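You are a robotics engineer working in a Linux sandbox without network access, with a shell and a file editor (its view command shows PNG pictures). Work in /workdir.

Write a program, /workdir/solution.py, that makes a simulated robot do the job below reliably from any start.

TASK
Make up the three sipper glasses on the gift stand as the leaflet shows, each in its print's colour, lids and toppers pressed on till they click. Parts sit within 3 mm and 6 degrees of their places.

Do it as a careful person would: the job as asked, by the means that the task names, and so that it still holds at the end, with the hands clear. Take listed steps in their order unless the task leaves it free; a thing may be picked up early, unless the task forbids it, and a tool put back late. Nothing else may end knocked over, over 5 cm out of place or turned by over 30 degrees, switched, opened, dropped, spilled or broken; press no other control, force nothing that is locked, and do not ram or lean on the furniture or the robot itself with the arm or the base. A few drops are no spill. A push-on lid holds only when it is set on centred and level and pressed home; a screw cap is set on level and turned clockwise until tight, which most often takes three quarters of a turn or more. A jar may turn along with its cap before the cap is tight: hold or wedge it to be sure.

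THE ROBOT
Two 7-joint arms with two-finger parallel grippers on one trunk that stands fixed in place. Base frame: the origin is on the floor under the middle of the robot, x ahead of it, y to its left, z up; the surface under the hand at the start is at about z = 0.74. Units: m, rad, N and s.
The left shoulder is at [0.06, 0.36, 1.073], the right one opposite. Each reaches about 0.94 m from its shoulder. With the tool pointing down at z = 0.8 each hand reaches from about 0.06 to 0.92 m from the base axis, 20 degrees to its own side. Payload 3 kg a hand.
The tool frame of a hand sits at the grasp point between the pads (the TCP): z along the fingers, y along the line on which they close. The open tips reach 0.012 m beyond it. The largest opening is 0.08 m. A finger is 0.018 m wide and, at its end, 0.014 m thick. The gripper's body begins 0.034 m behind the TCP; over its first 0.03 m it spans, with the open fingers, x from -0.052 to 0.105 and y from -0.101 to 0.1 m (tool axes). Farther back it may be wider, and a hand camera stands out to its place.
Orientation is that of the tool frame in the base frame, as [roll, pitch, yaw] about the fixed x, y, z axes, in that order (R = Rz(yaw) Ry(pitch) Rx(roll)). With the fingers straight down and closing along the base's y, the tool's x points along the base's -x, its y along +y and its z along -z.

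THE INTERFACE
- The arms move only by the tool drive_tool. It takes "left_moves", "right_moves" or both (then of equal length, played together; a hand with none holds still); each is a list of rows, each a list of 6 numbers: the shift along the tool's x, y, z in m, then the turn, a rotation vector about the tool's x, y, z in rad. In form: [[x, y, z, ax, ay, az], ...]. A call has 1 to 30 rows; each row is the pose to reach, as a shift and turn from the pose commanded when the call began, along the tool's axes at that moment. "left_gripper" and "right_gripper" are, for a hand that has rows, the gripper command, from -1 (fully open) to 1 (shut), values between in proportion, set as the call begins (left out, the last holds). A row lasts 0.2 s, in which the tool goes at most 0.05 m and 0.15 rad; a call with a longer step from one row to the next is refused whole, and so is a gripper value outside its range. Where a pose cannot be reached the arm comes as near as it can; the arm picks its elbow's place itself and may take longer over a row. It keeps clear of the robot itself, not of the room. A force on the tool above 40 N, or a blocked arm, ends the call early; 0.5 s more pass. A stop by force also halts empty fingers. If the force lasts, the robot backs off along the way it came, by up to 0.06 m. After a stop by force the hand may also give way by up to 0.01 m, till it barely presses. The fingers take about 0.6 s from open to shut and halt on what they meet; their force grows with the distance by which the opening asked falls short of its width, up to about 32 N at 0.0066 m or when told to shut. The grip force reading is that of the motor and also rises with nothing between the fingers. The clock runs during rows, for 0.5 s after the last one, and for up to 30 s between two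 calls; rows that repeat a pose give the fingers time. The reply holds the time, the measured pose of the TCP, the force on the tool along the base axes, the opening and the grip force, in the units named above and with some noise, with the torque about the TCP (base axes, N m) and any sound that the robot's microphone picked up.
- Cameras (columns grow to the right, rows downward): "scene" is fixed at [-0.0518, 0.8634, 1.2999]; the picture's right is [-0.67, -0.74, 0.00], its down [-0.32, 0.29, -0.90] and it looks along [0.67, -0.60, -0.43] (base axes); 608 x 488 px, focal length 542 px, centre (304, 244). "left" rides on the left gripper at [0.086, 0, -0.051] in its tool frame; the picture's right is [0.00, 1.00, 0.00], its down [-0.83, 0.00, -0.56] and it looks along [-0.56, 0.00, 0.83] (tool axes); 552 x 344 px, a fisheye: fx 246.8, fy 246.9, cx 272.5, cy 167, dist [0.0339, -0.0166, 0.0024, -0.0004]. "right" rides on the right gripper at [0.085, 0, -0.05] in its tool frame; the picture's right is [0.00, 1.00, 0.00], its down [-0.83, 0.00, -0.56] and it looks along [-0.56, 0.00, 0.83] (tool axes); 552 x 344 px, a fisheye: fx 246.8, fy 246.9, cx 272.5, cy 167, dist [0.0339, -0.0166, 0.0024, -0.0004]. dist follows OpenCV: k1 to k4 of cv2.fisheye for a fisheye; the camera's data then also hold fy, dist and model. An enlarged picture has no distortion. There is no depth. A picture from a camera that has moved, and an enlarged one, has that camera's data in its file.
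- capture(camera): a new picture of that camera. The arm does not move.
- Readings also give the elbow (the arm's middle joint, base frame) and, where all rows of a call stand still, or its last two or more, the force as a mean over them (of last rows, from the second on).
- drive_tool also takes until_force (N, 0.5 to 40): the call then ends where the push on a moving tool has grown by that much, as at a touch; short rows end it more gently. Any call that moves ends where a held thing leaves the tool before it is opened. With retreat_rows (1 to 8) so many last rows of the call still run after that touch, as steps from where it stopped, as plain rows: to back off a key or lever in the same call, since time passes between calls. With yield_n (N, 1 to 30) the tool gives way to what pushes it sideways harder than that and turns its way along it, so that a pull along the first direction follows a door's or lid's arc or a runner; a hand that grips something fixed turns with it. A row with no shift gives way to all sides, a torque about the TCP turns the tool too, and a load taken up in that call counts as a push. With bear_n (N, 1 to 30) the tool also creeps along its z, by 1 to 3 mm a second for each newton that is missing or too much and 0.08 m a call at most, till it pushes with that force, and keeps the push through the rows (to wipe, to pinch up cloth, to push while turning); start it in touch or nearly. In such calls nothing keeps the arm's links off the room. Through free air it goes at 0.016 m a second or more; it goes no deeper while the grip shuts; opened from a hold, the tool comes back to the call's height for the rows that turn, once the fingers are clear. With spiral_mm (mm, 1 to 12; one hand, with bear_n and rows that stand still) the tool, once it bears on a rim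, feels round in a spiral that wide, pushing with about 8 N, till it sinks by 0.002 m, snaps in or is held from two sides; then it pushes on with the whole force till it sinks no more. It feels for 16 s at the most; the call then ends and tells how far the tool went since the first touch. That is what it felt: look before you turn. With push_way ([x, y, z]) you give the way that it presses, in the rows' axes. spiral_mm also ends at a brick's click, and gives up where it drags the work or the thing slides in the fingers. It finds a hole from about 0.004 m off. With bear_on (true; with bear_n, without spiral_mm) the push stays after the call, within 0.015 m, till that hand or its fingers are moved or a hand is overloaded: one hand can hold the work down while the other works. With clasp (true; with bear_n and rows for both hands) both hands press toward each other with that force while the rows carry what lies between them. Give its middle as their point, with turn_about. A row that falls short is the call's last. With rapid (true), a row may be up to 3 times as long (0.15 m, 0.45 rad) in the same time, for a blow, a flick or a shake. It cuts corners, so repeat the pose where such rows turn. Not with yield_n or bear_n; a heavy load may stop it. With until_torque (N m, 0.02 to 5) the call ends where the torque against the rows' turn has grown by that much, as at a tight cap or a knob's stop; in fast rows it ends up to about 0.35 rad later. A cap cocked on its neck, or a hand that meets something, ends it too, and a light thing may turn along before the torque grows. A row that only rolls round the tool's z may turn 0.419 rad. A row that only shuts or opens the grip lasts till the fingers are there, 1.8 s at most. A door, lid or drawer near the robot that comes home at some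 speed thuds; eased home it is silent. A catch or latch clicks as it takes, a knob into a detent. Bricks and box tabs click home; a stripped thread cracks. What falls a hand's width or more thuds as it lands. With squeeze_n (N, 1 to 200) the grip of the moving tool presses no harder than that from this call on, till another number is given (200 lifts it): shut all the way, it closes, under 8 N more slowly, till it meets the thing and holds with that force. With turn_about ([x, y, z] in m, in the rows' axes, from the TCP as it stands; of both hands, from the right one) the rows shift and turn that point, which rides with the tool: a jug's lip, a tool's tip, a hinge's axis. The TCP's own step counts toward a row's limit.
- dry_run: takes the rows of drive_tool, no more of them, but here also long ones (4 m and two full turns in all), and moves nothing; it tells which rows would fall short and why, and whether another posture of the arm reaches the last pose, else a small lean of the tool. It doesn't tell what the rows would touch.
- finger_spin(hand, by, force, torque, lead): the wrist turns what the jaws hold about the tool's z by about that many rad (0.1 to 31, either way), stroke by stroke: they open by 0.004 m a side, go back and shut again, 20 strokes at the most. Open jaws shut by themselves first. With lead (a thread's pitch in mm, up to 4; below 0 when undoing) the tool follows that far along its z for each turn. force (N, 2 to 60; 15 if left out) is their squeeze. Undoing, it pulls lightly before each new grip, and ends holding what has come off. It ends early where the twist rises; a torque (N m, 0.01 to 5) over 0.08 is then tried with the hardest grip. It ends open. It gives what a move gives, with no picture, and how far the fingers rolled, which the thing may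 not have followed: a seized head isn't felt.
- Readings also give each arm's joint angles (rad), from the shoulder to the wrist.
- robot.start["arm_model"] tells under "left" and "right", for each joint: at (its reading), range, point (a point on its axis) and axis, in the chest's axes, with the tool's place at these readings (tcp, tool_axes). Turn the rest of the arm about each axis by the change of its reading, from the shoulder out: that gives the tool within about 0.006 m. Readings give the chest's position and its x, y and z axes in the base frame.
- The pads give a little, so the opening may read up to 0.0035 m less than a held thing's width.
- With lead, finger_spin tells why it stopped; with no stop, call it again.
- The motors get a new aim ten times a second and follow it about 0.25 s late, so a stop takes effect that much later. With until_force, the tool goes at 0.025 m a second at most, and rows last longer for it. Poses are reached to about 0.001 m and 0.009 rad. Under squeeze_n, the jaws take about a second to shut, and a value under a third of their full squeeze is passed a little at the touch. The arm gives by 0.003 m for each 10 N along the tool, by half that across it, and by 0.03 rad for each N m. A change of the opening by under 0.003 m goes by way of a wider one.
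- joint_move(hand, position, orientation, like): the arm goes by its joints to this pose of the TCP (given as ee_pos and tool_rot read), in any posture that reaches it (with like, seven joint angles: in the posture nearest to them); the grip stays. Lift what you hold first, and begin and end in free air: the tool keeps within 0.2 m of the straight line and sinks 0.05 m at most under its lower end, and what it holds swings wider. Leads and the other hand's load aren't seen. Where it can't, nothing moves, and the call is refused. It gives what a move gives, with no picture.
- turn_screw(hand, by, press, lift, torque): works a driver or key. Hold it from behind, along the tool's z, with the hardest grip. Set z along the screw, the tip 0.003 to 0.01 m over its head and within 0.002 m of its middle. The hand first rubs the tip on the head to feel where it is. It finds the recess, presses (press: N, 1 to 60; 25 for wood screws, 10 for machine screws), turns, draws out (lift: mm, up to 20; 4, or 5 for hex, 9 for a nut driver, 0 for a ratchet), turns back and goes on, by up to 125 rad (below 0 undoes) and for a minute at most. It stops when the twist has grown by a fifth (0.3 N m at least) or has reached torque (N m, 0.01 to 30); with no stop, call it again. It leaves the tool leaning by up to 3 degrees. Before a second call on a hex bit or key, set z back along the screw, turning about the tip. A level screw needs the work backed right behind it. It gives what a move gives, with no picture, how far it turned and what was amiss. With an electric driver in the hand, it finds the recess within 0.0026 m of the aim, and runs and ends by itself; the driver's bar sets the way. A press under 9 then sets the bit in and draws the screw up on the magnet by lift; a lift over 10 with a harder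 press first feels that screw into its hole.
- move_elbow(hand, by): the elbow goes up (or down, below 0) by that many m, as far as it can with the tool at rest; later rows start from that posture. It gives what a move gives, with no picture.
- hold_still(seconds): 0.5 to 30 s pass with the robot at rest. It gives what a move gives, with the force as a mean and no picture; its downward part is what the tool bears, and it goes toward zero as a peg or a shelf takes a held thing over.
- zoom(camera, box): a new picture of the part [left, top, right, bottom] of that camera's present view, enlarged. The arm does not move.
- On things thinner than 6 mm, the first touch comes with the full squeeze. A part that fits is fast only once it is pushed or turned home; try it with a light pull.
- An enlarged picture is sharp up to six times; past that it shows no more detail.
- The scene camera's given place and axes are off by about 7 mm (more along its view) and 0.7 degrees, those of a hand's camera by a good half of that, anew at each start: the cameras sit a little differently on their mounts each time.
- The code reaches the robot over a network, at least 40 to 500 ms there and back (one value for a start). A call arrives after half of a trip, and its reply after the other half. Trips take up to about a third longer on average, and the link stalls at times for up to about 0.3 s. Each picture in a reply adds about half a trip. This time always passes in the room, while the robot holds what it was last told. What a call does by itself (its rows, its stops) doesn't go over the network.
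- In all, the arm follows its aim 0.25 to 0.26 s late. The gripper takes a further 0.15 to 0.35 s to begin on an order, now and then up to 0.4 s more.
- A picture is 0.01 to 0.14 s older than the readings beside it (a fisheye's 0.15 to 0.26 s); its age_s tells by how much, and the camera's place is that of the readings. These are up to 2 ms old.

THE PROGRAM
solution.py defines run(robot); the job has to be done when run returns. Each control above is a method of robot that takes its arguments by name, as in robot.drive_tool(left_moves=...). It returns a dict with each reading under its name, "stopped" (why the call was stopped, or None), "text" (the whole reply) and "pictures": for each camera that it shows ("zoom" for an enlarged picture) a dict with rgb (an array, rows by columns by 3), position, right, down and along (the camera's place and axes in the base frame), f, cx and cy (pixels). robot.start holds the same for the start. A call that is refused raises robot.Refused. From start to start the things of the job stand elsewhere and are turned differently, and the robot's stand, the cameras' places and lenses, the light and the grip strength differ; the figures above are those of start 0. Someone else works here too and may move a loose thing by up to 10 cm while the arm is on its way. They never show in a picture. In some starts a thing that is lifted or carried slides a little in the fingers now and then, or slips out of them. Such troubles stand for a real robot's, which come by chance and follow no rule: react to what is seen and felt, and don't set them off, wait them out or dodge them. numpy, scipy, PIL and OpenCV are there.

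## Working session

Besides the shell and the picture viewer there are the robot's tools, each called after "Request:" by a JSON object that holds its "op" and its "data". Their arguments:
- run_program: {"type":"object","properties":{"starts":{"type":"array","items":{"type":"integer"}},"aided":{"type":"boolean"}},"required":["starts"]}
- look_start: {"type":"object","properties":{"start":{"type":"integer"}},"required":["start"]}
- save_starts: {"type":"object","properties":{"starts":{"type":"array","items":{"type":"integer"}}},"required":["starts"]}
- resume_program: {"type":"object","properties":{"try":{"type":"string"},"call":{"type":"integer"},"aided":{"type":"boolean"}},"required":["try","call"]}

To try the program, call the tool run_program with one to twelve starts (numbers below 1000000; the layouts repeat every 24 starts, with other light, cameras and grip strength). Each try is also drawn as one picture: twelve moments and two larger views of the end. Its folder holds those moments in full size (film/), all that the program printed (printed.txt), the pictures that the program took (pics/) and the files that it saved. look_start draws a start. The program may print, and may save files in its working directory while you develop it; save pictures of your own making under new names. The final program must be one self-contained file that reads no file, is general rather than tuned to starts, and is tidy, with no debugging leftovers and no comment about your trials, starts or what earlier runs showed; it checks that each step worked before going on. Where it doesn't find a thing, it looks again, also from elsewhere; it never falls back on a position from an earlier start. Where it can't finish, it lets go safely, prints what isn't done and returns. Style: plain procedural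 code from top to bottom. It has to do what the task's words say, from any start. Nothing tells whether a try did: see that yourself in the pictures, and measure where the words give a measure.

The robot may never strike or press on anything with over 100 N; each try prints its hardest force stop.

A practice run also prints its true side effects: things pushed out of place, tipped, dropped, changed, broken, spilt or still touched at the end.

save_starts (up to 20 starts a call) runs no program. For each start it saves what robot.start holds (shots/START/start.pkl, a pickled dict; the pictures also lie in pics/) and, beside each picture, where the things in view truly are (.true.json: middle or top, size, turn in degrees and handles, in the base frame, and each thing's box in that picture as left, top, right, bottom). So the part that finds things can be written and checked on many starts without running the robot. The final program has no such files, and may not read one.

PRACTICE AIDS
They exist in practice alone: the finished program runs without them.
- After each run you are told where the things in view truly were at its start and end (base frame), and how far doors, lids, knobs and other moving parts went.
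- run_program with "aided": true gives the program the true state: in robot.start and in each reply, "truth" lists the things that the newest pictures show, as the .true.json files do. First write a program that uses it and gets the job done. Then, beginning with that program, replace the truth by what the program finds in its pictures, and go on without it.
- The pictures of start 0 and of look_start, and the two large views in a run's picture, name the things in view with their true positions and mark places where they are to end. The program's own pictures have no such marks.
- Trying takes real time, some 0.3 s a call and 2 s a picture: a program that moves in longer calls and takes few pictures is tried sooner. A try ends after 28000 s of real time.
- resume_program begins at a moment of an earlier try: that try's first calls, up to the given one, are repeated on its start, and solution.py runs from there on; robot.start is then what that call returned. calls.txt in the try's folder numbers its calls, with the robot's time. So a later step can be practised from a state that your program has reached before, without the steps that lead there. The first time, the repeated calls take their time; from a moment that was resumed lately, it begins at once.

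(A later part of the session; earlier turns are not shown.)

```bash
cd /workdir; ls -la . dev runs; cat dev/p1.py
```

```text
.:
total 48
drwxr-xr-x  7 agent agent  4096 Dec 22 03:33 .
drwxr-xr-x 22 root  root   4096 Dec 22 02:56 ..
drwxr-xr-x  2 agent agent  4096 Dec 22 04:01 dev
drwxr-xr-x  2 agent agent  4096 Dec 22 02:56 pics
-rwxr-xr-x  1 agent agent    66 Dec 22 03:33 py
drwxr-xr-x 18 agent agent  4096 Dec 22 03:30 runs
drwxr-xr-x 18 agent agent  4096 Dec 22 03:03 shots
-rw-r--r--  1 agent agent 10738 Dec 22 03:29 solution.py
drwxr-xr-x  3 agent agent  4096 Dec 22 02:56 start0

dev:
total 84
drwxr-xr-x 2 agent agent  4096 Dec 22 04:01 .
drwxr-xr-x 7 agent agent  4096 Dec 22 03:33 ..
-rw-r--r-- 1 agent agent  2946 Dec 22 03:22 base0.py
-rw-r--r-- 1 agent agent  3243 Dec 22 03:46 dims.py
-rw-r--r-- 1 agent agent  1357 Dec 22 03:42 dv.py
-rw-r--r-- 1 agent agent  1179 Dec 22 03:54 ev1.py
-rw-r--r-- 1 agent agent  1736 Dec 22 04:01 ev2.py
-rw-r--r-- 1 agent agent   629 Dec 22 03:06 mont.py
-rw-r--r-- 1 agent agent  8670 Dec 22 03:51 p1.py
-rw-r--r-- 1 agent agent 15044 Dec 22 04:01 p2.py
-rw-r--r-- 1 agent agent 15033 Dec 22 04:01 p3.py
-rw-r--r-- 1 agent agent  1477 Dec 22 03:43 ref.pkl
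-rw-r--r-- 1 agent agent  2054 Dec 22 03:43 refcal.py

runs:
total 72
drwxr-xr-x 18 agent agent 4096 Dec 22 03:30 .
drwxr-xr-x  7 agent agent 4096 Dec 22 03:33 ..
drwxr-xr-x  4 agent agent 4096 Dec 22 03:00 002_start0
drwxr-xr-x  4 agent agent 4096 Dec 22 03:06 004_start1
drwxr-xr-x  4 agent agent 4096 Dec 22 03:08 005_start1
drwxr-xr-x  4 agent agent 4096 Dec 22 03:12 006_start1
drwxr-xr-x  4 agent agent 4096 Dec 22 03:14 007_start1
drwxr-xr-x  4 agent agent 4096 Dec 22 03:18 008_start4
drwxr-xr-x  4 agent agent 4096 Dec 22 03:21 009_start4
drwxr-xr-x  4 agent agent 4096 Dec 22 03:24 010_start4
drwxr-xr-x  4 agent agent 4096 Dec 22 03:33 011_start0
drwxr-xr-x  4 agent agent 4096 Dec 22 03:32 011_start1
drwxr-xr-x  4 agent agent 4096 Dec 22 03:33 011_start10
drwxr-xr-x  4 agent agent 4096 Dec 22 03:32 011_start2
drwxr-xr-x  4 agent agent 4096 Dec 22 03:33 011_start5
drwxr-xr-x  4 agent agent 4096 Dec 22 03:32 011_start7
drwxr-xr-x  4 agent agent 4096 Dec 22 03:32 011_start8
drwxr-xr-x  4 agent agent 4096 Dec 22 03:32 011_start9
"""Make up three sipper glasses on the gift stand, step by step as the leaflet shows."""
import functools
import itertools

import cv2
import numpy as np
from scipy import ndimage
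from scipy.optimize import least_squares
from scipy.spatial.transform import Rotation

# ------------------------------------------------------------------ the robot

HANDS = ("left", "right")
SIDE = {"left": 1, "right": -1}
UP = np.array([0.0, 0.0, 1.0])
FINGERS_DOWN = np.diag([-1.0, 1.0, -1.0])
OPEN = 0.08
ARM_REACH = 0.711                      # shoulder to wrist, a little short of stretched
WRIST_RANGE = np.radians([-195, 100])  # of the left hand; the right one is its mirror image

robot = None
state = {}


def unit(v):
    return v / np.maximum(np.linalg.norm(v, axis=-1, keepdims=True), 1e-12)


def turn(vector):
    return cv2.Rodrigues(np.asarray(vector, float))[0]


def turn_vector(R):
    return Rotation.from_matrix(R).as_rotvec()


def angle(a, b):
    return np.degrees(np.arccos(np.clip(unit(a) @ unit(b), -1, 1)))


def shortest_turn(a, b):
    """The rotation vector that takes direction a to direction b."""
    normal = np.cross(a, b)
    if np.linalg.norm(normal) < 1e-9:
        normal = np.cross(a, [0.6, 0.8, 0.01])
    return unit(normal) * np.radians(angle(a, b))


def heading(v):
    return np.arctan2(v[1], v[0])


def tool(yaw, pitch=0.0):
    """Fingers down and camera toward the robot at (0, 0); a pitch above 0 raises the camera."""
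    return turn(UP * yaw) @ FINGERS_DOWN @ turn([0, np.radians(pitch), 0])


def shoulder(hand):
    return np.array([0.06, 0.36 * SIDE[hand], 1.073])


def lean_and_yaw(hand, p, R):
    """Split a tool orientation into a lean and a yaw, the yaw on the wrist's own branch."""
    lean = shortest_turn(-UP, R[:, 2])
    yaw = heading(-(turn(lean).T @ R)[:, 0])
    middle = heading(p - shoulder(hand)) + SIDE[hand] * WRIST_RANGE.mean()
    return lean, middle + (yaw - middle + np.pi) % (2 * np.pi) - np.pi


def stretch(hand, p, R):
    """Distance from the shoulder to the wrist's middle with the tool at this pose."""
    d = p - 0.207 * R[:, 2] - shoulder(hand)
    along = d @ R[:, 2]
    return np.hypot(along, np.linalg.norm(d - along * R[:, 2]) - 0.088)


def wrist_turn(hand, p, R):
    return SIDE[hand] * (lean_and_yaw(hand, p, R)[1] - heading(p - shoulder(hand)))


def reaches(hand, p, R):
    return (0.25 < stretch(hand, p, R) < ARM_REACH
            and WRIST_RANGE[0] < wrist_turn(hand, p, R) < WRIST_RANGE[1])


def measured(hand):
    reply = state["reply"]
    return (np.array(reply[hand + "_ee_pos"]),
            Rotation.from_euler("xyz", reply[hand + "_tool_rot"]).as_matrix())


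def finger_gap(hand):
    return state["reply"][hand + "_finger_gap"]


def poses_between(hand, start, end, step):
    lean0, yaw0 = lean_and_yaw(hand, *start)
    lean1, yaw1 = lean_and_yaw(hand, *end)
    swing = np.linalg.norm(lean1 - lean0) + abs(yaw1 - yaw0)
    n = int(np.ceil(max(np.linalg.norm(end[0] - start[0]) / step, swing / 0.14, 1e-3)))
    return [(start[0] + s * (end[0] - start[0]),
             turn(lean0 + s * (lean1 - lean0)) @ tool(yaw0 + s * (yaw1 - yaw0)))
            for s in np.arange(1, n + 1) / n]


def poses_through(hand, start, waypoints, step=0.04):
    poses = [start]
    for waypoint in waypoints:
        poses += poses_between(hand, poses[-1], waypoint, step)
    return poses[1:]


def rows_for(hand, poses):
    p0, R0 = state["aim"][hand]
    return [np.r_[R0.T @ (p - p0), turn_vector(R0.T @ R)].tolist() for p, R in poses]


def drive(hand, poses, gap=None, **options):
    """Play the poses as rows. True if they ran to their end."""
    if gap is not None:
        options[hand + "_gripper"] = float(np.clip(1 - 2 * gap / OPEN, -1, 1))
    while poses:
        R0 = state["aim"][hand][1]
        count = next((i for i, (_, R) in enumerate(poses[:30]) if np.trace(R0.T @ R) < -0.8), 30)
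        batch, poses = poses[:count], poses[count:]
        reply = robot.drive_tool(**{hand + "_moves": rows_for(hand, batch)}, **options)
        state["reply"] = reply
        state["heard"] += str(reply.get("heard", ""))
        p, R = measured(hand)
        if reply["stopped"] and "as much as was asked" in reply["stopped"]:
            origin = state["aim"][hand][0]
            way = unit(batch[-1][0] - origin)
            state["aim"][hand] = (origin + way * ((p - origin) @ way), R0)
            return False
        if reply["stopped"] or np.linalg.norm(p - batch[-1][0]) > 0.008:
            state["aim"][hand] = (p, R)
            return False
        state["aim"][hand] = batch[-1]
    return True


def move(hand, waypoints, gap=None):
    """Go through the waypoints in free air and ease into the last one."""
    poses = poses_through(hand, state["aim"][hand], waypoints)
    before = poses[-2] if len(poses) > 1 else state["aim"][hand]
    p, R = poses[-1]
    easing = [(p + s * (before[0] - p), R) for s in (0.25, 0.06, 0)]
    return drive(hand, poses[:-1] + easing, gap)


# ------------------------------------------------------------------ the hand cameras

def begin(machine):
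    global robot
    robot = machine
    state.clear()
    state.update(reply=robot.start, heard="", aim={}, mount={}, lens={}, mount_error={}, white={})
    for hand in HANDS:
        p, R = state["aim"][hand] = measured(hand)
        lens = state["lens"][hand] = robot.start["pictures"][hand]
        state["mount"][hand] = (R.T @ (lens["position"] - p), R.T @ camera_axes(lens))
        state["mount_error"][hand] = np.zeros(6)
        state["white"][hand] = table_white(lens["rgb"])


def table_white(rgb):
    """The camera's colour cast, from the bright and nearly grey pixels of the table."""
    pixels = rgb.reshape(-1, 3).astype(np.float32) + 1
    grey = pixels[pixels.min(1) > 0.72 * pixels.max(1)]
    white = np.median(grey[grey.sum(1) > np.percentile(grey.sum(1), 60)], axis=0)
    return (white / white.max()).astype(np.float32)


def camera_axes(picture):
    u, _, vt = np.linalg.svd(np.array([picture["right"], picture["down"], picture["along"]]).T)
    return u @ vt


def fisheye_pixels(hand, pose, points):
    """Where the points would show in the hand's fisheye with the tool at this pose."""
    lens, (offset, axes) = state["lens"][hand], state["mount"][hand]
    q = ((np.atleast_2d(points) - pose[0]) @ pose[1] - offset) @ axes
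    off_axis = np.arctan2(np.hypot(q[:, 0], q[:, 1]), q[:, 2])
    bent = off_axis * np.polyval(np.r_[lens["dist"][::-1], 1], off_axis ** 2)
    return [lens["cx"], lens["cy"]] + lens["f"] * bent[:, None] * unit(q[:, :2])


def zoom(hand, box):
    """An enlarged picture, with the tool's pose and opening at the time."""
    picture = robot.zoom(camera=hand, box=[int(round(x)) for x in box])["pictures"]["zoom"]
    return dict(picture, hand=hand, pose=measured(hand), gap=finger_gap(hand),
                axes=camera_axes(picture))


def zoom_on(hand, points, margin):
    """An enlarged picture of the points and the margin (m) around them."""
    around = np.atleast_2d(points)[:, None] + margin * np.vstack([np.eye(3), -np.eye(3)])
    pixels = fisheye_pixels(hand, measured(hand), around.reshape(-1, 3))
    low, high = pixels.min(0), pixels.max(0)
    size = np.array(state["lens"][hand]["rgb"].shape[1::-1])
    half = np.clip((high - low).max() / 2, 46, 150)
    middle = np.clip((low + high) / 2, half, size - half)
    return zoom(hand, np.r_[middle - half, middle + half])


def camera(picture):
    """The true place and axes of the camera, as far as its mount has been measured."""
    error = state["mount_error"][picture["hand"]]
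    return picture["position"] + picture["axes"] @ error[:3], picture["axes"] @ turn(error[3:])


def project(picture, points):
    place, axes = camera(picture)
    q = (points - place) @ axes
    return picture["f"] * q[..., :2] / np.maximum(q[..., 2:], 1e-3) + [picture["cx"], picture["cy"]]


def rays(picture, pixels):
    flat = (np.asarray(pixels, float) - [picture["cx"], picture["cy"]]) / picture["f"]
    return unit(np.concatenate([flat, np.ones_like(flat[..., :1])], -1)) @ camera(picture)[1].T


def at_height(picture, pixels, z):
    place, way = camera(picture)[0], rays(picture, pixels)
    return place + way * (z - place[2]) / np.minimum(way[..., 2:], -1e-3)


def viewing_pose(hand, point, R, height, sideways=0.0, down=-8.0):
    """The tool's pose at this height from which the point shows so many degrees off the camera's axis."""
    offset, axes = state["mount"][hand]
    way = R @ axes @ unit(np.r_[np.tan(np.radians([sideways, down])), 1])
    place = point + way * (height + (R @ offset)[2] - point[2]) / way[2]
    return place - R @ offset, R
```

```bash
cd /workdir; cat dev/p2.py
```

```text
# ------------------------------------------------------------------ the parts

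TABLE = 0.74
MAT = 0.749
COLOURS = ("purple", "pink", "yellow")
HUES = {"purple": (240, 300), "pink": (305, 355), "yellow": (28, 65), "wood": (15, 55), "teal": (150, 215)}


def tubes(*rows):
    """A shape made of upright tubes (x, y, inner radius, outer radius, bottom, top), given in mm."""
    return np.array(rows, float) / 1000


POCKETS = {"purple": -0.082, "pink": 0.0, "yellow": 0.082}
PETALS = [(9.2 * np.cos(a), 9.2 * np.sin(a), 0, 4.4, 1.7, 8.4) for a in np.arange(6) * np.pi / 3]
SHAPES = {
    "stand": tubes(*[(1000 * x, 0, *size) for x in POCKETS.values()
                     for size in ((29.6, 34, -1.3, 6.6), (0, 29.6, -2, 0))]),
    "boot": tubes((0, 0, 25.6, 28.7, -10.8, 10.5), (0, 0, 0, 25.6, -10.8, -8.5)),
    "glass": tubes((0, 0, 23.2, 24.9, -36.5, 43), (0, 0, 0, 24.7, -43, -36.5)),
    "lid": tubes((0, 0, 4.6, 26.5, -2, 8.9), (0, 0, 4.6, 22, -9, -2)),
    "straw": tubes((0, 0, 2.9, 4.05, -66, 45.4), (0, 0, 2.9, 4.25, 45.4, 50.5), (0, 0, 2.9, 4.05, 50.5, 65.4)),
    "topper": tubes((0, 0, 4.3, 8, -9, 1.7), (0, 0, 0, 9.2, 1.7, 8.4), (0, 0, 0, 4.3, 8.4, 9), *PETALS),
    "holder": tubes((0, 0, 4.6, 12, -15, 15)),
}


def thing(kind, colour, p, R=np.eye(3)):
    return dict(kind=kind, colour=colour, p=np.array(p, float), R=R)


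def half_height(kind):
    return SHAPES[kind][:, 5].max() / 2 - SHAPES[kind][:, 4].min() / 2


def radius(kind):
    shape = SHAPES[kind]
    return (np.hypot(shape[:, 0], shape[:, 1]) + shape[:, 3]).max()


def tilt(part):
    return angle(part["R"][:, 2], UP)


def circle(n):
    a = np.arange(n) * 2 * np.pi / n
    return np.c_[np.cos(a), np.sin(a), np.zeros(n)]


def inside(kind, points):
    shape = SHAPES[kind]
    r, z = np.linalg.norm(points[:, None, :2] - shape[:, :2], axis=-1), points[:, 2:]
    return ((r >= shape[:, 2]) & (r <= shape[:, 3]) & (z >= shape[:, 4]) & (z <= shape[:, 5])).any(-1)


@functools.lru_cache(None)
def rims(kind):
    """Points on the round edges of a shape, and the edges' directions there."""
    points, outward = [], []
    for x, y, inner, outer, bottom, top in SHAPES[kind]:
        for r in (inner, outer)[int(inner == 0):]:
            ring = circle(int(4000 * r) + 24)
            points += [[x, y, z] + r * ring for z in (bottom, top)]
            outward += [ring, ring]
    points, outward = np.vstack(points), np.vstack(outward)
    solid = sum(inside(kind, points + a * outward + b * UP) for a in (-5e-5, 5e-5) for b in (-5e-5, 5e-5))
    return points[solid % 2 == 1], np.cross(UP, outward[solid % 2 == 1])


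def hand_boxes(gap):
    """The hand as boxes in the tool frame, each with its range in x, y and z."""
    g = gap * 500
    finger = [(-9, 9, g, g + 14.5, -6, 12), (-10, 10, g + 8, g + 22, -16, -6), (-11, 11, g + 12, g + 27, -34, -16)]
    other = [(a, b, -d, -c, e, f) for a, b, c, d, e, f in finger]
    body = [(-21, 21, -102, 102, -60, -34), (-29, 29, -102, 102, -150, -60), (-53, -29, -30, 30, -84, -46),
            (72, 106, -14, 14, -88, -53), (29, 80, -8, 8, -100, -70), (-45, 45, -45, 45, -260, -100)]
    return np.reshape(finger + other + body, (-1, 3, 2)) / 1000


# ------------------------------------------------------------------ fitting a shape to pictures

def develop(picture):
    """Add to a picture its colour masks and the strength of its sharp edges by direction."""
    soft = cv2.GaussianBlur(picture["rgb"].astype(np.float32) / 255, (0, 0), 0.9)
    balanced = soft / state["white"][picture["hand"]]
    hue, saturation, value = cv2.split(cv2.cvtColor(balanced, cv2.COLOR_RGB2HSV))
    masks = {name: (hue > low) & (hue < high) & (saturation > 0.3) & (value > 0.04)
             for name, (low, high) in HUES.items()}
    masks["yellow"] &= balanced[..., 1] - balanced[..., 2] > 0.34 * balanced[..., 0]
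    masks["wood"] &= ~masks["yellow"]
    light = cv2.GaussianBlur(soft.max(2), (0, 0), 6) + 0.06
    dx, dy = (cv2.Sobel(soft, cv2.CV_32F, i, 1 - i) / (8 * light[..., None]) for i in (1, 0))
    tensor = np.dstack([(dx * dx).sum(2), (dx * dy).sum(2), (dy * dy).sum(2)])
    steep = np.sqrt(tensor[..., 0] + tensor[..., 2]) + 1e-6
    sharp = np.maximum(steep - 0.8 * cv2.morphologyEx(steep, cv2.MORPH_OPEN, np.ones((7, 7))), 0)
    sharp /= 0.006 + 1.5 * np.median(steep) + 3.0 / picture["f"]
    picture.update(masks=masks, hue=hue, saturation=saturation, value=value, sharp=sharp, maps={},
                   clear=np.pad(np.ones(np.subtract(value.shape, 6), np.float32), 3),
                   edges=np.float32(tensor * ((sharp / steep) ** 2)[..., None]))
    return picture


def sample(image, pixels):
    flat = pixels.reshape(-1, 2).astype(np.float32)
    padded = np.zeros((len(flat) // 512 * 512 + 512, 2), np.float32)
    padded[:len(flat)] = flat
    values = cv2.remap(np.asarray(image, np.float32), padded.reshape(-1, 512, 2), None, cv2.INTER_LINEAR)
    return values.reshape(len(padded), -1)[:len(flat)].reshape(pixels.shape[:-1] + image.shape[2:])


def edge_strength(edges, nx, ny):
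    """How strong the edges are that run across this normal."""
    across = edges[..., 0] * nx * nx + 2 * edges[..., 1] * nx * ny + edges[..., 2] * ny * ny
    along = edges[..., 0] + edges[..., 2] - across
    return np.sqrt(np.maximum(across - 2 * along, 0))


def trust(strength):
    return 1 - 1.5 / (strength * np.sqrt(strength) + 1.5)


def in_frame(picture, pixels, margin=3):
    size = picture["rgb"].shape[1::-1]
    return ((pixels > margin) & (pixels < np.subtract(size, margin))).all(-1)


def pixel_size(picture, p):
    place, axes = camera(picture)
    return max((p - place) @ axes[:, 2], 0.02) / picture["f"]


def behind_hand(picture, points):
    """Which points the hand's own fingers and body hide from its camera."""
    p, R = picture["pose"]
    eye = (camera(picture)[0] - p) @ R
    way = ((points - p) @ R - eye)[:, None, :] + 1e-9
    boxes = hand_boxes(picture["gap"] + 0.0005)[:7]
    near, far = (boxes[..., 0] - 0.0007 - eye) / way, (boxes[..., 1] + 0.0007 - eye) / way
    enter, leave = np.minimum(near, far).max(-1), np.maximum(near, far).min(-1)
    return ((enter < leave) & (enter < 1) & (leave > 0)).any(-1)


def behind(picture, part, points, skin=0.00012):
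    """Which points the part, less a skin, hides from the camera."""
    shape = SHAPES[part["kind"]]
    way = ((camera(picture)[0] - points) @ part["R"])[:, None, :] + 1e-9
    points = (points - part["p"]) @ part["R"]
    start, flat = points[:, None, :2] - shape[:, :2], way[..., :2]
    t0, t1 = ((z - points[:, 2:]) / way[..., 2] for z in (shape[:, 4] + skin, shape[:, 5] - skin))
    first, last = np.maximum(np.minimum(t0, t1), 0), np.minimum(np.maximum(t0, t1), 1)
    nearest = np.clip(-(start * flat).sum(-1) / (flat * flat).sum(-1), first, np.maximum(first, last))
    a, b, c = (np.linalg.norm(start + t[..., None] * flat, axis=-1) for t in (first, nearest, last))
    return ((first < last) & (b < shape[:, 3] - skin) & (np.maximum(a, c) > shape[:, 2] + skin)).any(-1)


def outline(picture, part, others=()):
    """The part's edges that the picture can show: points, pixels and normals in the picture."""
    p, R = part["p"], part["R"]
    eye = (camera(picture)[0] - p) @ R
    points, tangents = ([column] for column in rims(part["kind"]))
    for x, y, _, r, bottom, top in SHAPES[part["kind"]]:
        toward = eye[:2] - [x, y]
        heights = np.linspace(bottom, top, int(60 * np.sqrt(top - bottom) + 100 * (top - bottom)) + 2)[1:-1]
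        for sign in (1, -1) if np.hypot(*toward) > r else ():
            a = heading(toward) + sign * np.arccos(r / np.hypot(*toward))
            points.append([x + r * np.cos(a), y + r * np.sin(a), 0] + heights[:, None] * UP)
            tangents.append(np.tile(UP, (len(heights), 1)))
    points, tangents = p + np.vstack(points) @ R.T, np.vstack(tangents) @ R.T
    shown = sample(picture["clear"], project(picture, points)) > 0.99
    shown[shown] = ~behind(picture, part, points[shown])
    shown[shown] = ~behind_hand(picture, points[shown])
    for other in others:
        shown[shown] = ~behind(picture, other, points[shown], -0.0005)
    pixels = project(picture, points[shown])
    along = unit(project(picture, points[shown] + 1e-4 * tangents[shown]) - pixels)
    return points[shown], pixels, along @ [[0, 1], [-1, 0]]


def edge_maps(picture, cell):
    """The picture's edges in eight directions, blurred, in cells of so many pixels."""
    if cell not in picture["maps"]:
        edges = cv2.blur(picture["edges"], (cell, cell))[::cell, ::cell] * np.float32(cell)
        picture["maps"][cell] = np.array([
            cv2.GaussianBlur(trust(edge_strength(edges, float(np.cos(a)), float(np.sin(a)))), (0, 0), 1)
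            for a in np.arange(8) * np.pi / 8])
    return picture["maps"][cell]


def slide(pictures, part, shifts, others=()):
    """The part, moved by that one of the shifts which lays most of its outline on edges."""
    total, count = np.zeros(len(shifts)), 10
    for picture in pictures:
        points, _, normals = (column[::2] for column in outline(picture, part, others))
        cell = int(np.clip(0.0009 / pixel_size(picture, part["p"]), 1, 8))
        maps = edge_maps(picture, cell)
        place, axes = camera(picture)
        q = np.float32((points - place) @ axes).T[:, None] + np.float32(shifts @ axes).T[..., None]
        u, v = (np.clip(q[i] / q[2] * (picture["f"] / cell) + picture[middle] / cell + 0.5, 0, maps.shape[2 - i] - 1)
                .astype(np.int32) for i, middle in enumerate(("cx", "cy")))
        direction = np.round(heading(normals.T) * 8 / np.pi).astype(np.int32) % 8
        total += maps.take((direction * maps.shape[1] + v) * maps.shape[2] + u).sum(1)
        count += len(points)
    return dict(part, p=part["p"] + shifts[total.argmax()], score=total.max() / count)


def grid(reach, step=0.002):
    steps = step * np.arange(-round(reach / step), round(reach / step) + 1)
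    return np.array([(x, y, 0) for x in steps for y in steps if np.hypot(x, y) <= reach + step / 2])


def edge_offsets(picture, part, others, window):
    """For each outline point the distance (m) to the edge nearby, its weight and its change with the pose."""
    points, pixels, normals = outline(picture, part, others)
    size = pixel_size(picture, part["p"])
    width = max(window / size, 1.2)
    steps = np.linspace(-2 * width, 2 * width, 2 * int(np.clip(3 * width, 5, 30)) + 1)
    edges = sample(picture["edges"], pixels[:, None] + steps[:, None] * normals[:, None])
    strength = edge_strength(edges, normals[:, :1], normals[:, 1:])
    peak = (strength[:, 1:-1] >= strength[:, :-2]) & (strength[:, 1:-1] > strength[:, 2:])
    merit = peak * trust(strength[:, 1:-1]) * np.exp(-0.5 * (steps[1:-1] / width) ** 2)
    rows, best = np.arange(len(points)), merit.argmax(1)
    a, b, c = (strength[rows, best + i] for i in range(3))
    offset = steps[best + 1] + (steps[1] - steps[0]) * np.clip((a - c) / (2 * (a - 2 * b + c) - 1e-9), -0.5, 0.5)
    slope = np.stack([((project(picture, points + 1e-4 * e) - pixels) * normals).sum(1) for e in np.eye(3)], 1)
    slope *= size / 1e-4
    return offset * size, merit[rows, best], np.c_[slope, np.cross(points - part["p"], slope)]


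def fit(pictures, part, doubt, others=(), frame=np.eye(3), windows=(1.5, 1.2, 1, 0.7, 0.5, 0.35, 0.3, 0.3)):
    """Pull a part onto the pictures' edges; its score is the share of its outline that lies on them.

    doubt: how far the given pose may be off along (mm) and about (degrees) the frame's axes.
    """
    both = np.kron(np.eye(2), frame)
    prior = both @ np.diag(np.r_[np.divide(doubt[:3], 1000), np.radians(doubt[3:])] ** -2.0) @ both.T
    start = part
    for window in np.divide(windows, 1000):
        found = [edge_offsets(picture, part, others, window) for picture in pictures]
        offset, weight, slope = (np.concatenate(column) for column in zip(*found))
        if len(offset) < 20:
            return dict(start, score=0.0)
        score = weight.mean()
        weight = weight / (0.0003 + window / 2) ** 2
        away = np.r_[part["p"] - start["p"], turn_vector(part["R"] @ start["R"].T)]
        step = np.linalg.solve(slope.T @ (slope * weight[:, None]) + prior,
                               slope.T @ (weight * offset) - prior @ away)
        part = dict(part, p=part["p"] + step[:3], R=turn(step[3:]) @ part["R"], score=score)
    return part


def colour_agreement(pictures, part, others):
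    """How well the part's colour fills its outline and ends there."""
    agreed = [[False]]
    for picture in pictures:
        _, pixels, normals = outline(picture, part, others)
        step = normals * max(0.0012 / pixel_size(picture, part["p"]), 2)
        beside = np.vstack([pixels + step, pixels - step])
        place = camera(picture)[0]
        far = place + rays(picture, beside) * (np.linalg.norm(part["p"] - place) + 0.08)
        covered = behind(picture, part, far)
        judged = ~behind_hand(picture, far)
        for other in others:
            judged &= covered | ~behind(picture, other, far, -0.001)
        agreed.append(((sample(picture["masks"][part["colour"]], beside) > 0.5) == covered)[judged])
    return np.concatenate(agreed).mean()


def edges_explained(pictures, part, others):
    """The share of the edges on the part's surface that its outline accounts for."""
    explained, total = 0.0, 1e-6
    for picture in pictures:
        pixels = np.int32(outline(picture, part, others)[1] + 0.5)
        if len(pixels) > 2:
            left, top, width, height = cv2.boundingRect(pixels)
            strong = trust(picture["sharp"][top:top + height, left:left + width] / 2) ** 2
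            within, drawn = np.zeros((2, height, width), np.uint8)
            cv2.fillConvexPoly(within, cv2.convexHull(pixels - [left, top]), 1)
            drawn[pixels[:, 1] - top, pixels[:, 0] - left] = 1
            reach = 1.6 + 0.0006 / pixel_size(picture, part["p"])
            near = cv2.distanceTransform(1 - drawn, cv2.DIST_L2, 3) < reach
            within &= picture["masks"][part["colour"]][top:top + height, left:left + width]
            explained += (strong * within * near).sum()
            total += (strong * within).sum()
    return explained / total


def best_match(pictures, guesses, shifts, doubt, others=(), frame=np.eye(3), tries=3):
    """Slide every guess over the pictures, fit the most promising ones and give the best."""
    def judged(part):
        painted = part["kind"] != "glass" and part["colour"]
        if not painted:
            return part
        return dict(part, score=part["score"] * colour_agreement(pictures, part, others)
                    * edges_explained(pictures, part, others))

    slid = sorted((slide(pictures, guess, shifts, others) for guess in guesses), key=by_score)
    slid = sorted(map(judged, slid[:8 * tries]), key=by_score)
    return min((judged(fit(pictures, guess, doubt, others, frame)) for guess in slid[:tries]), key=by_score)


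def by_score(part):
    return -part["score"]
```

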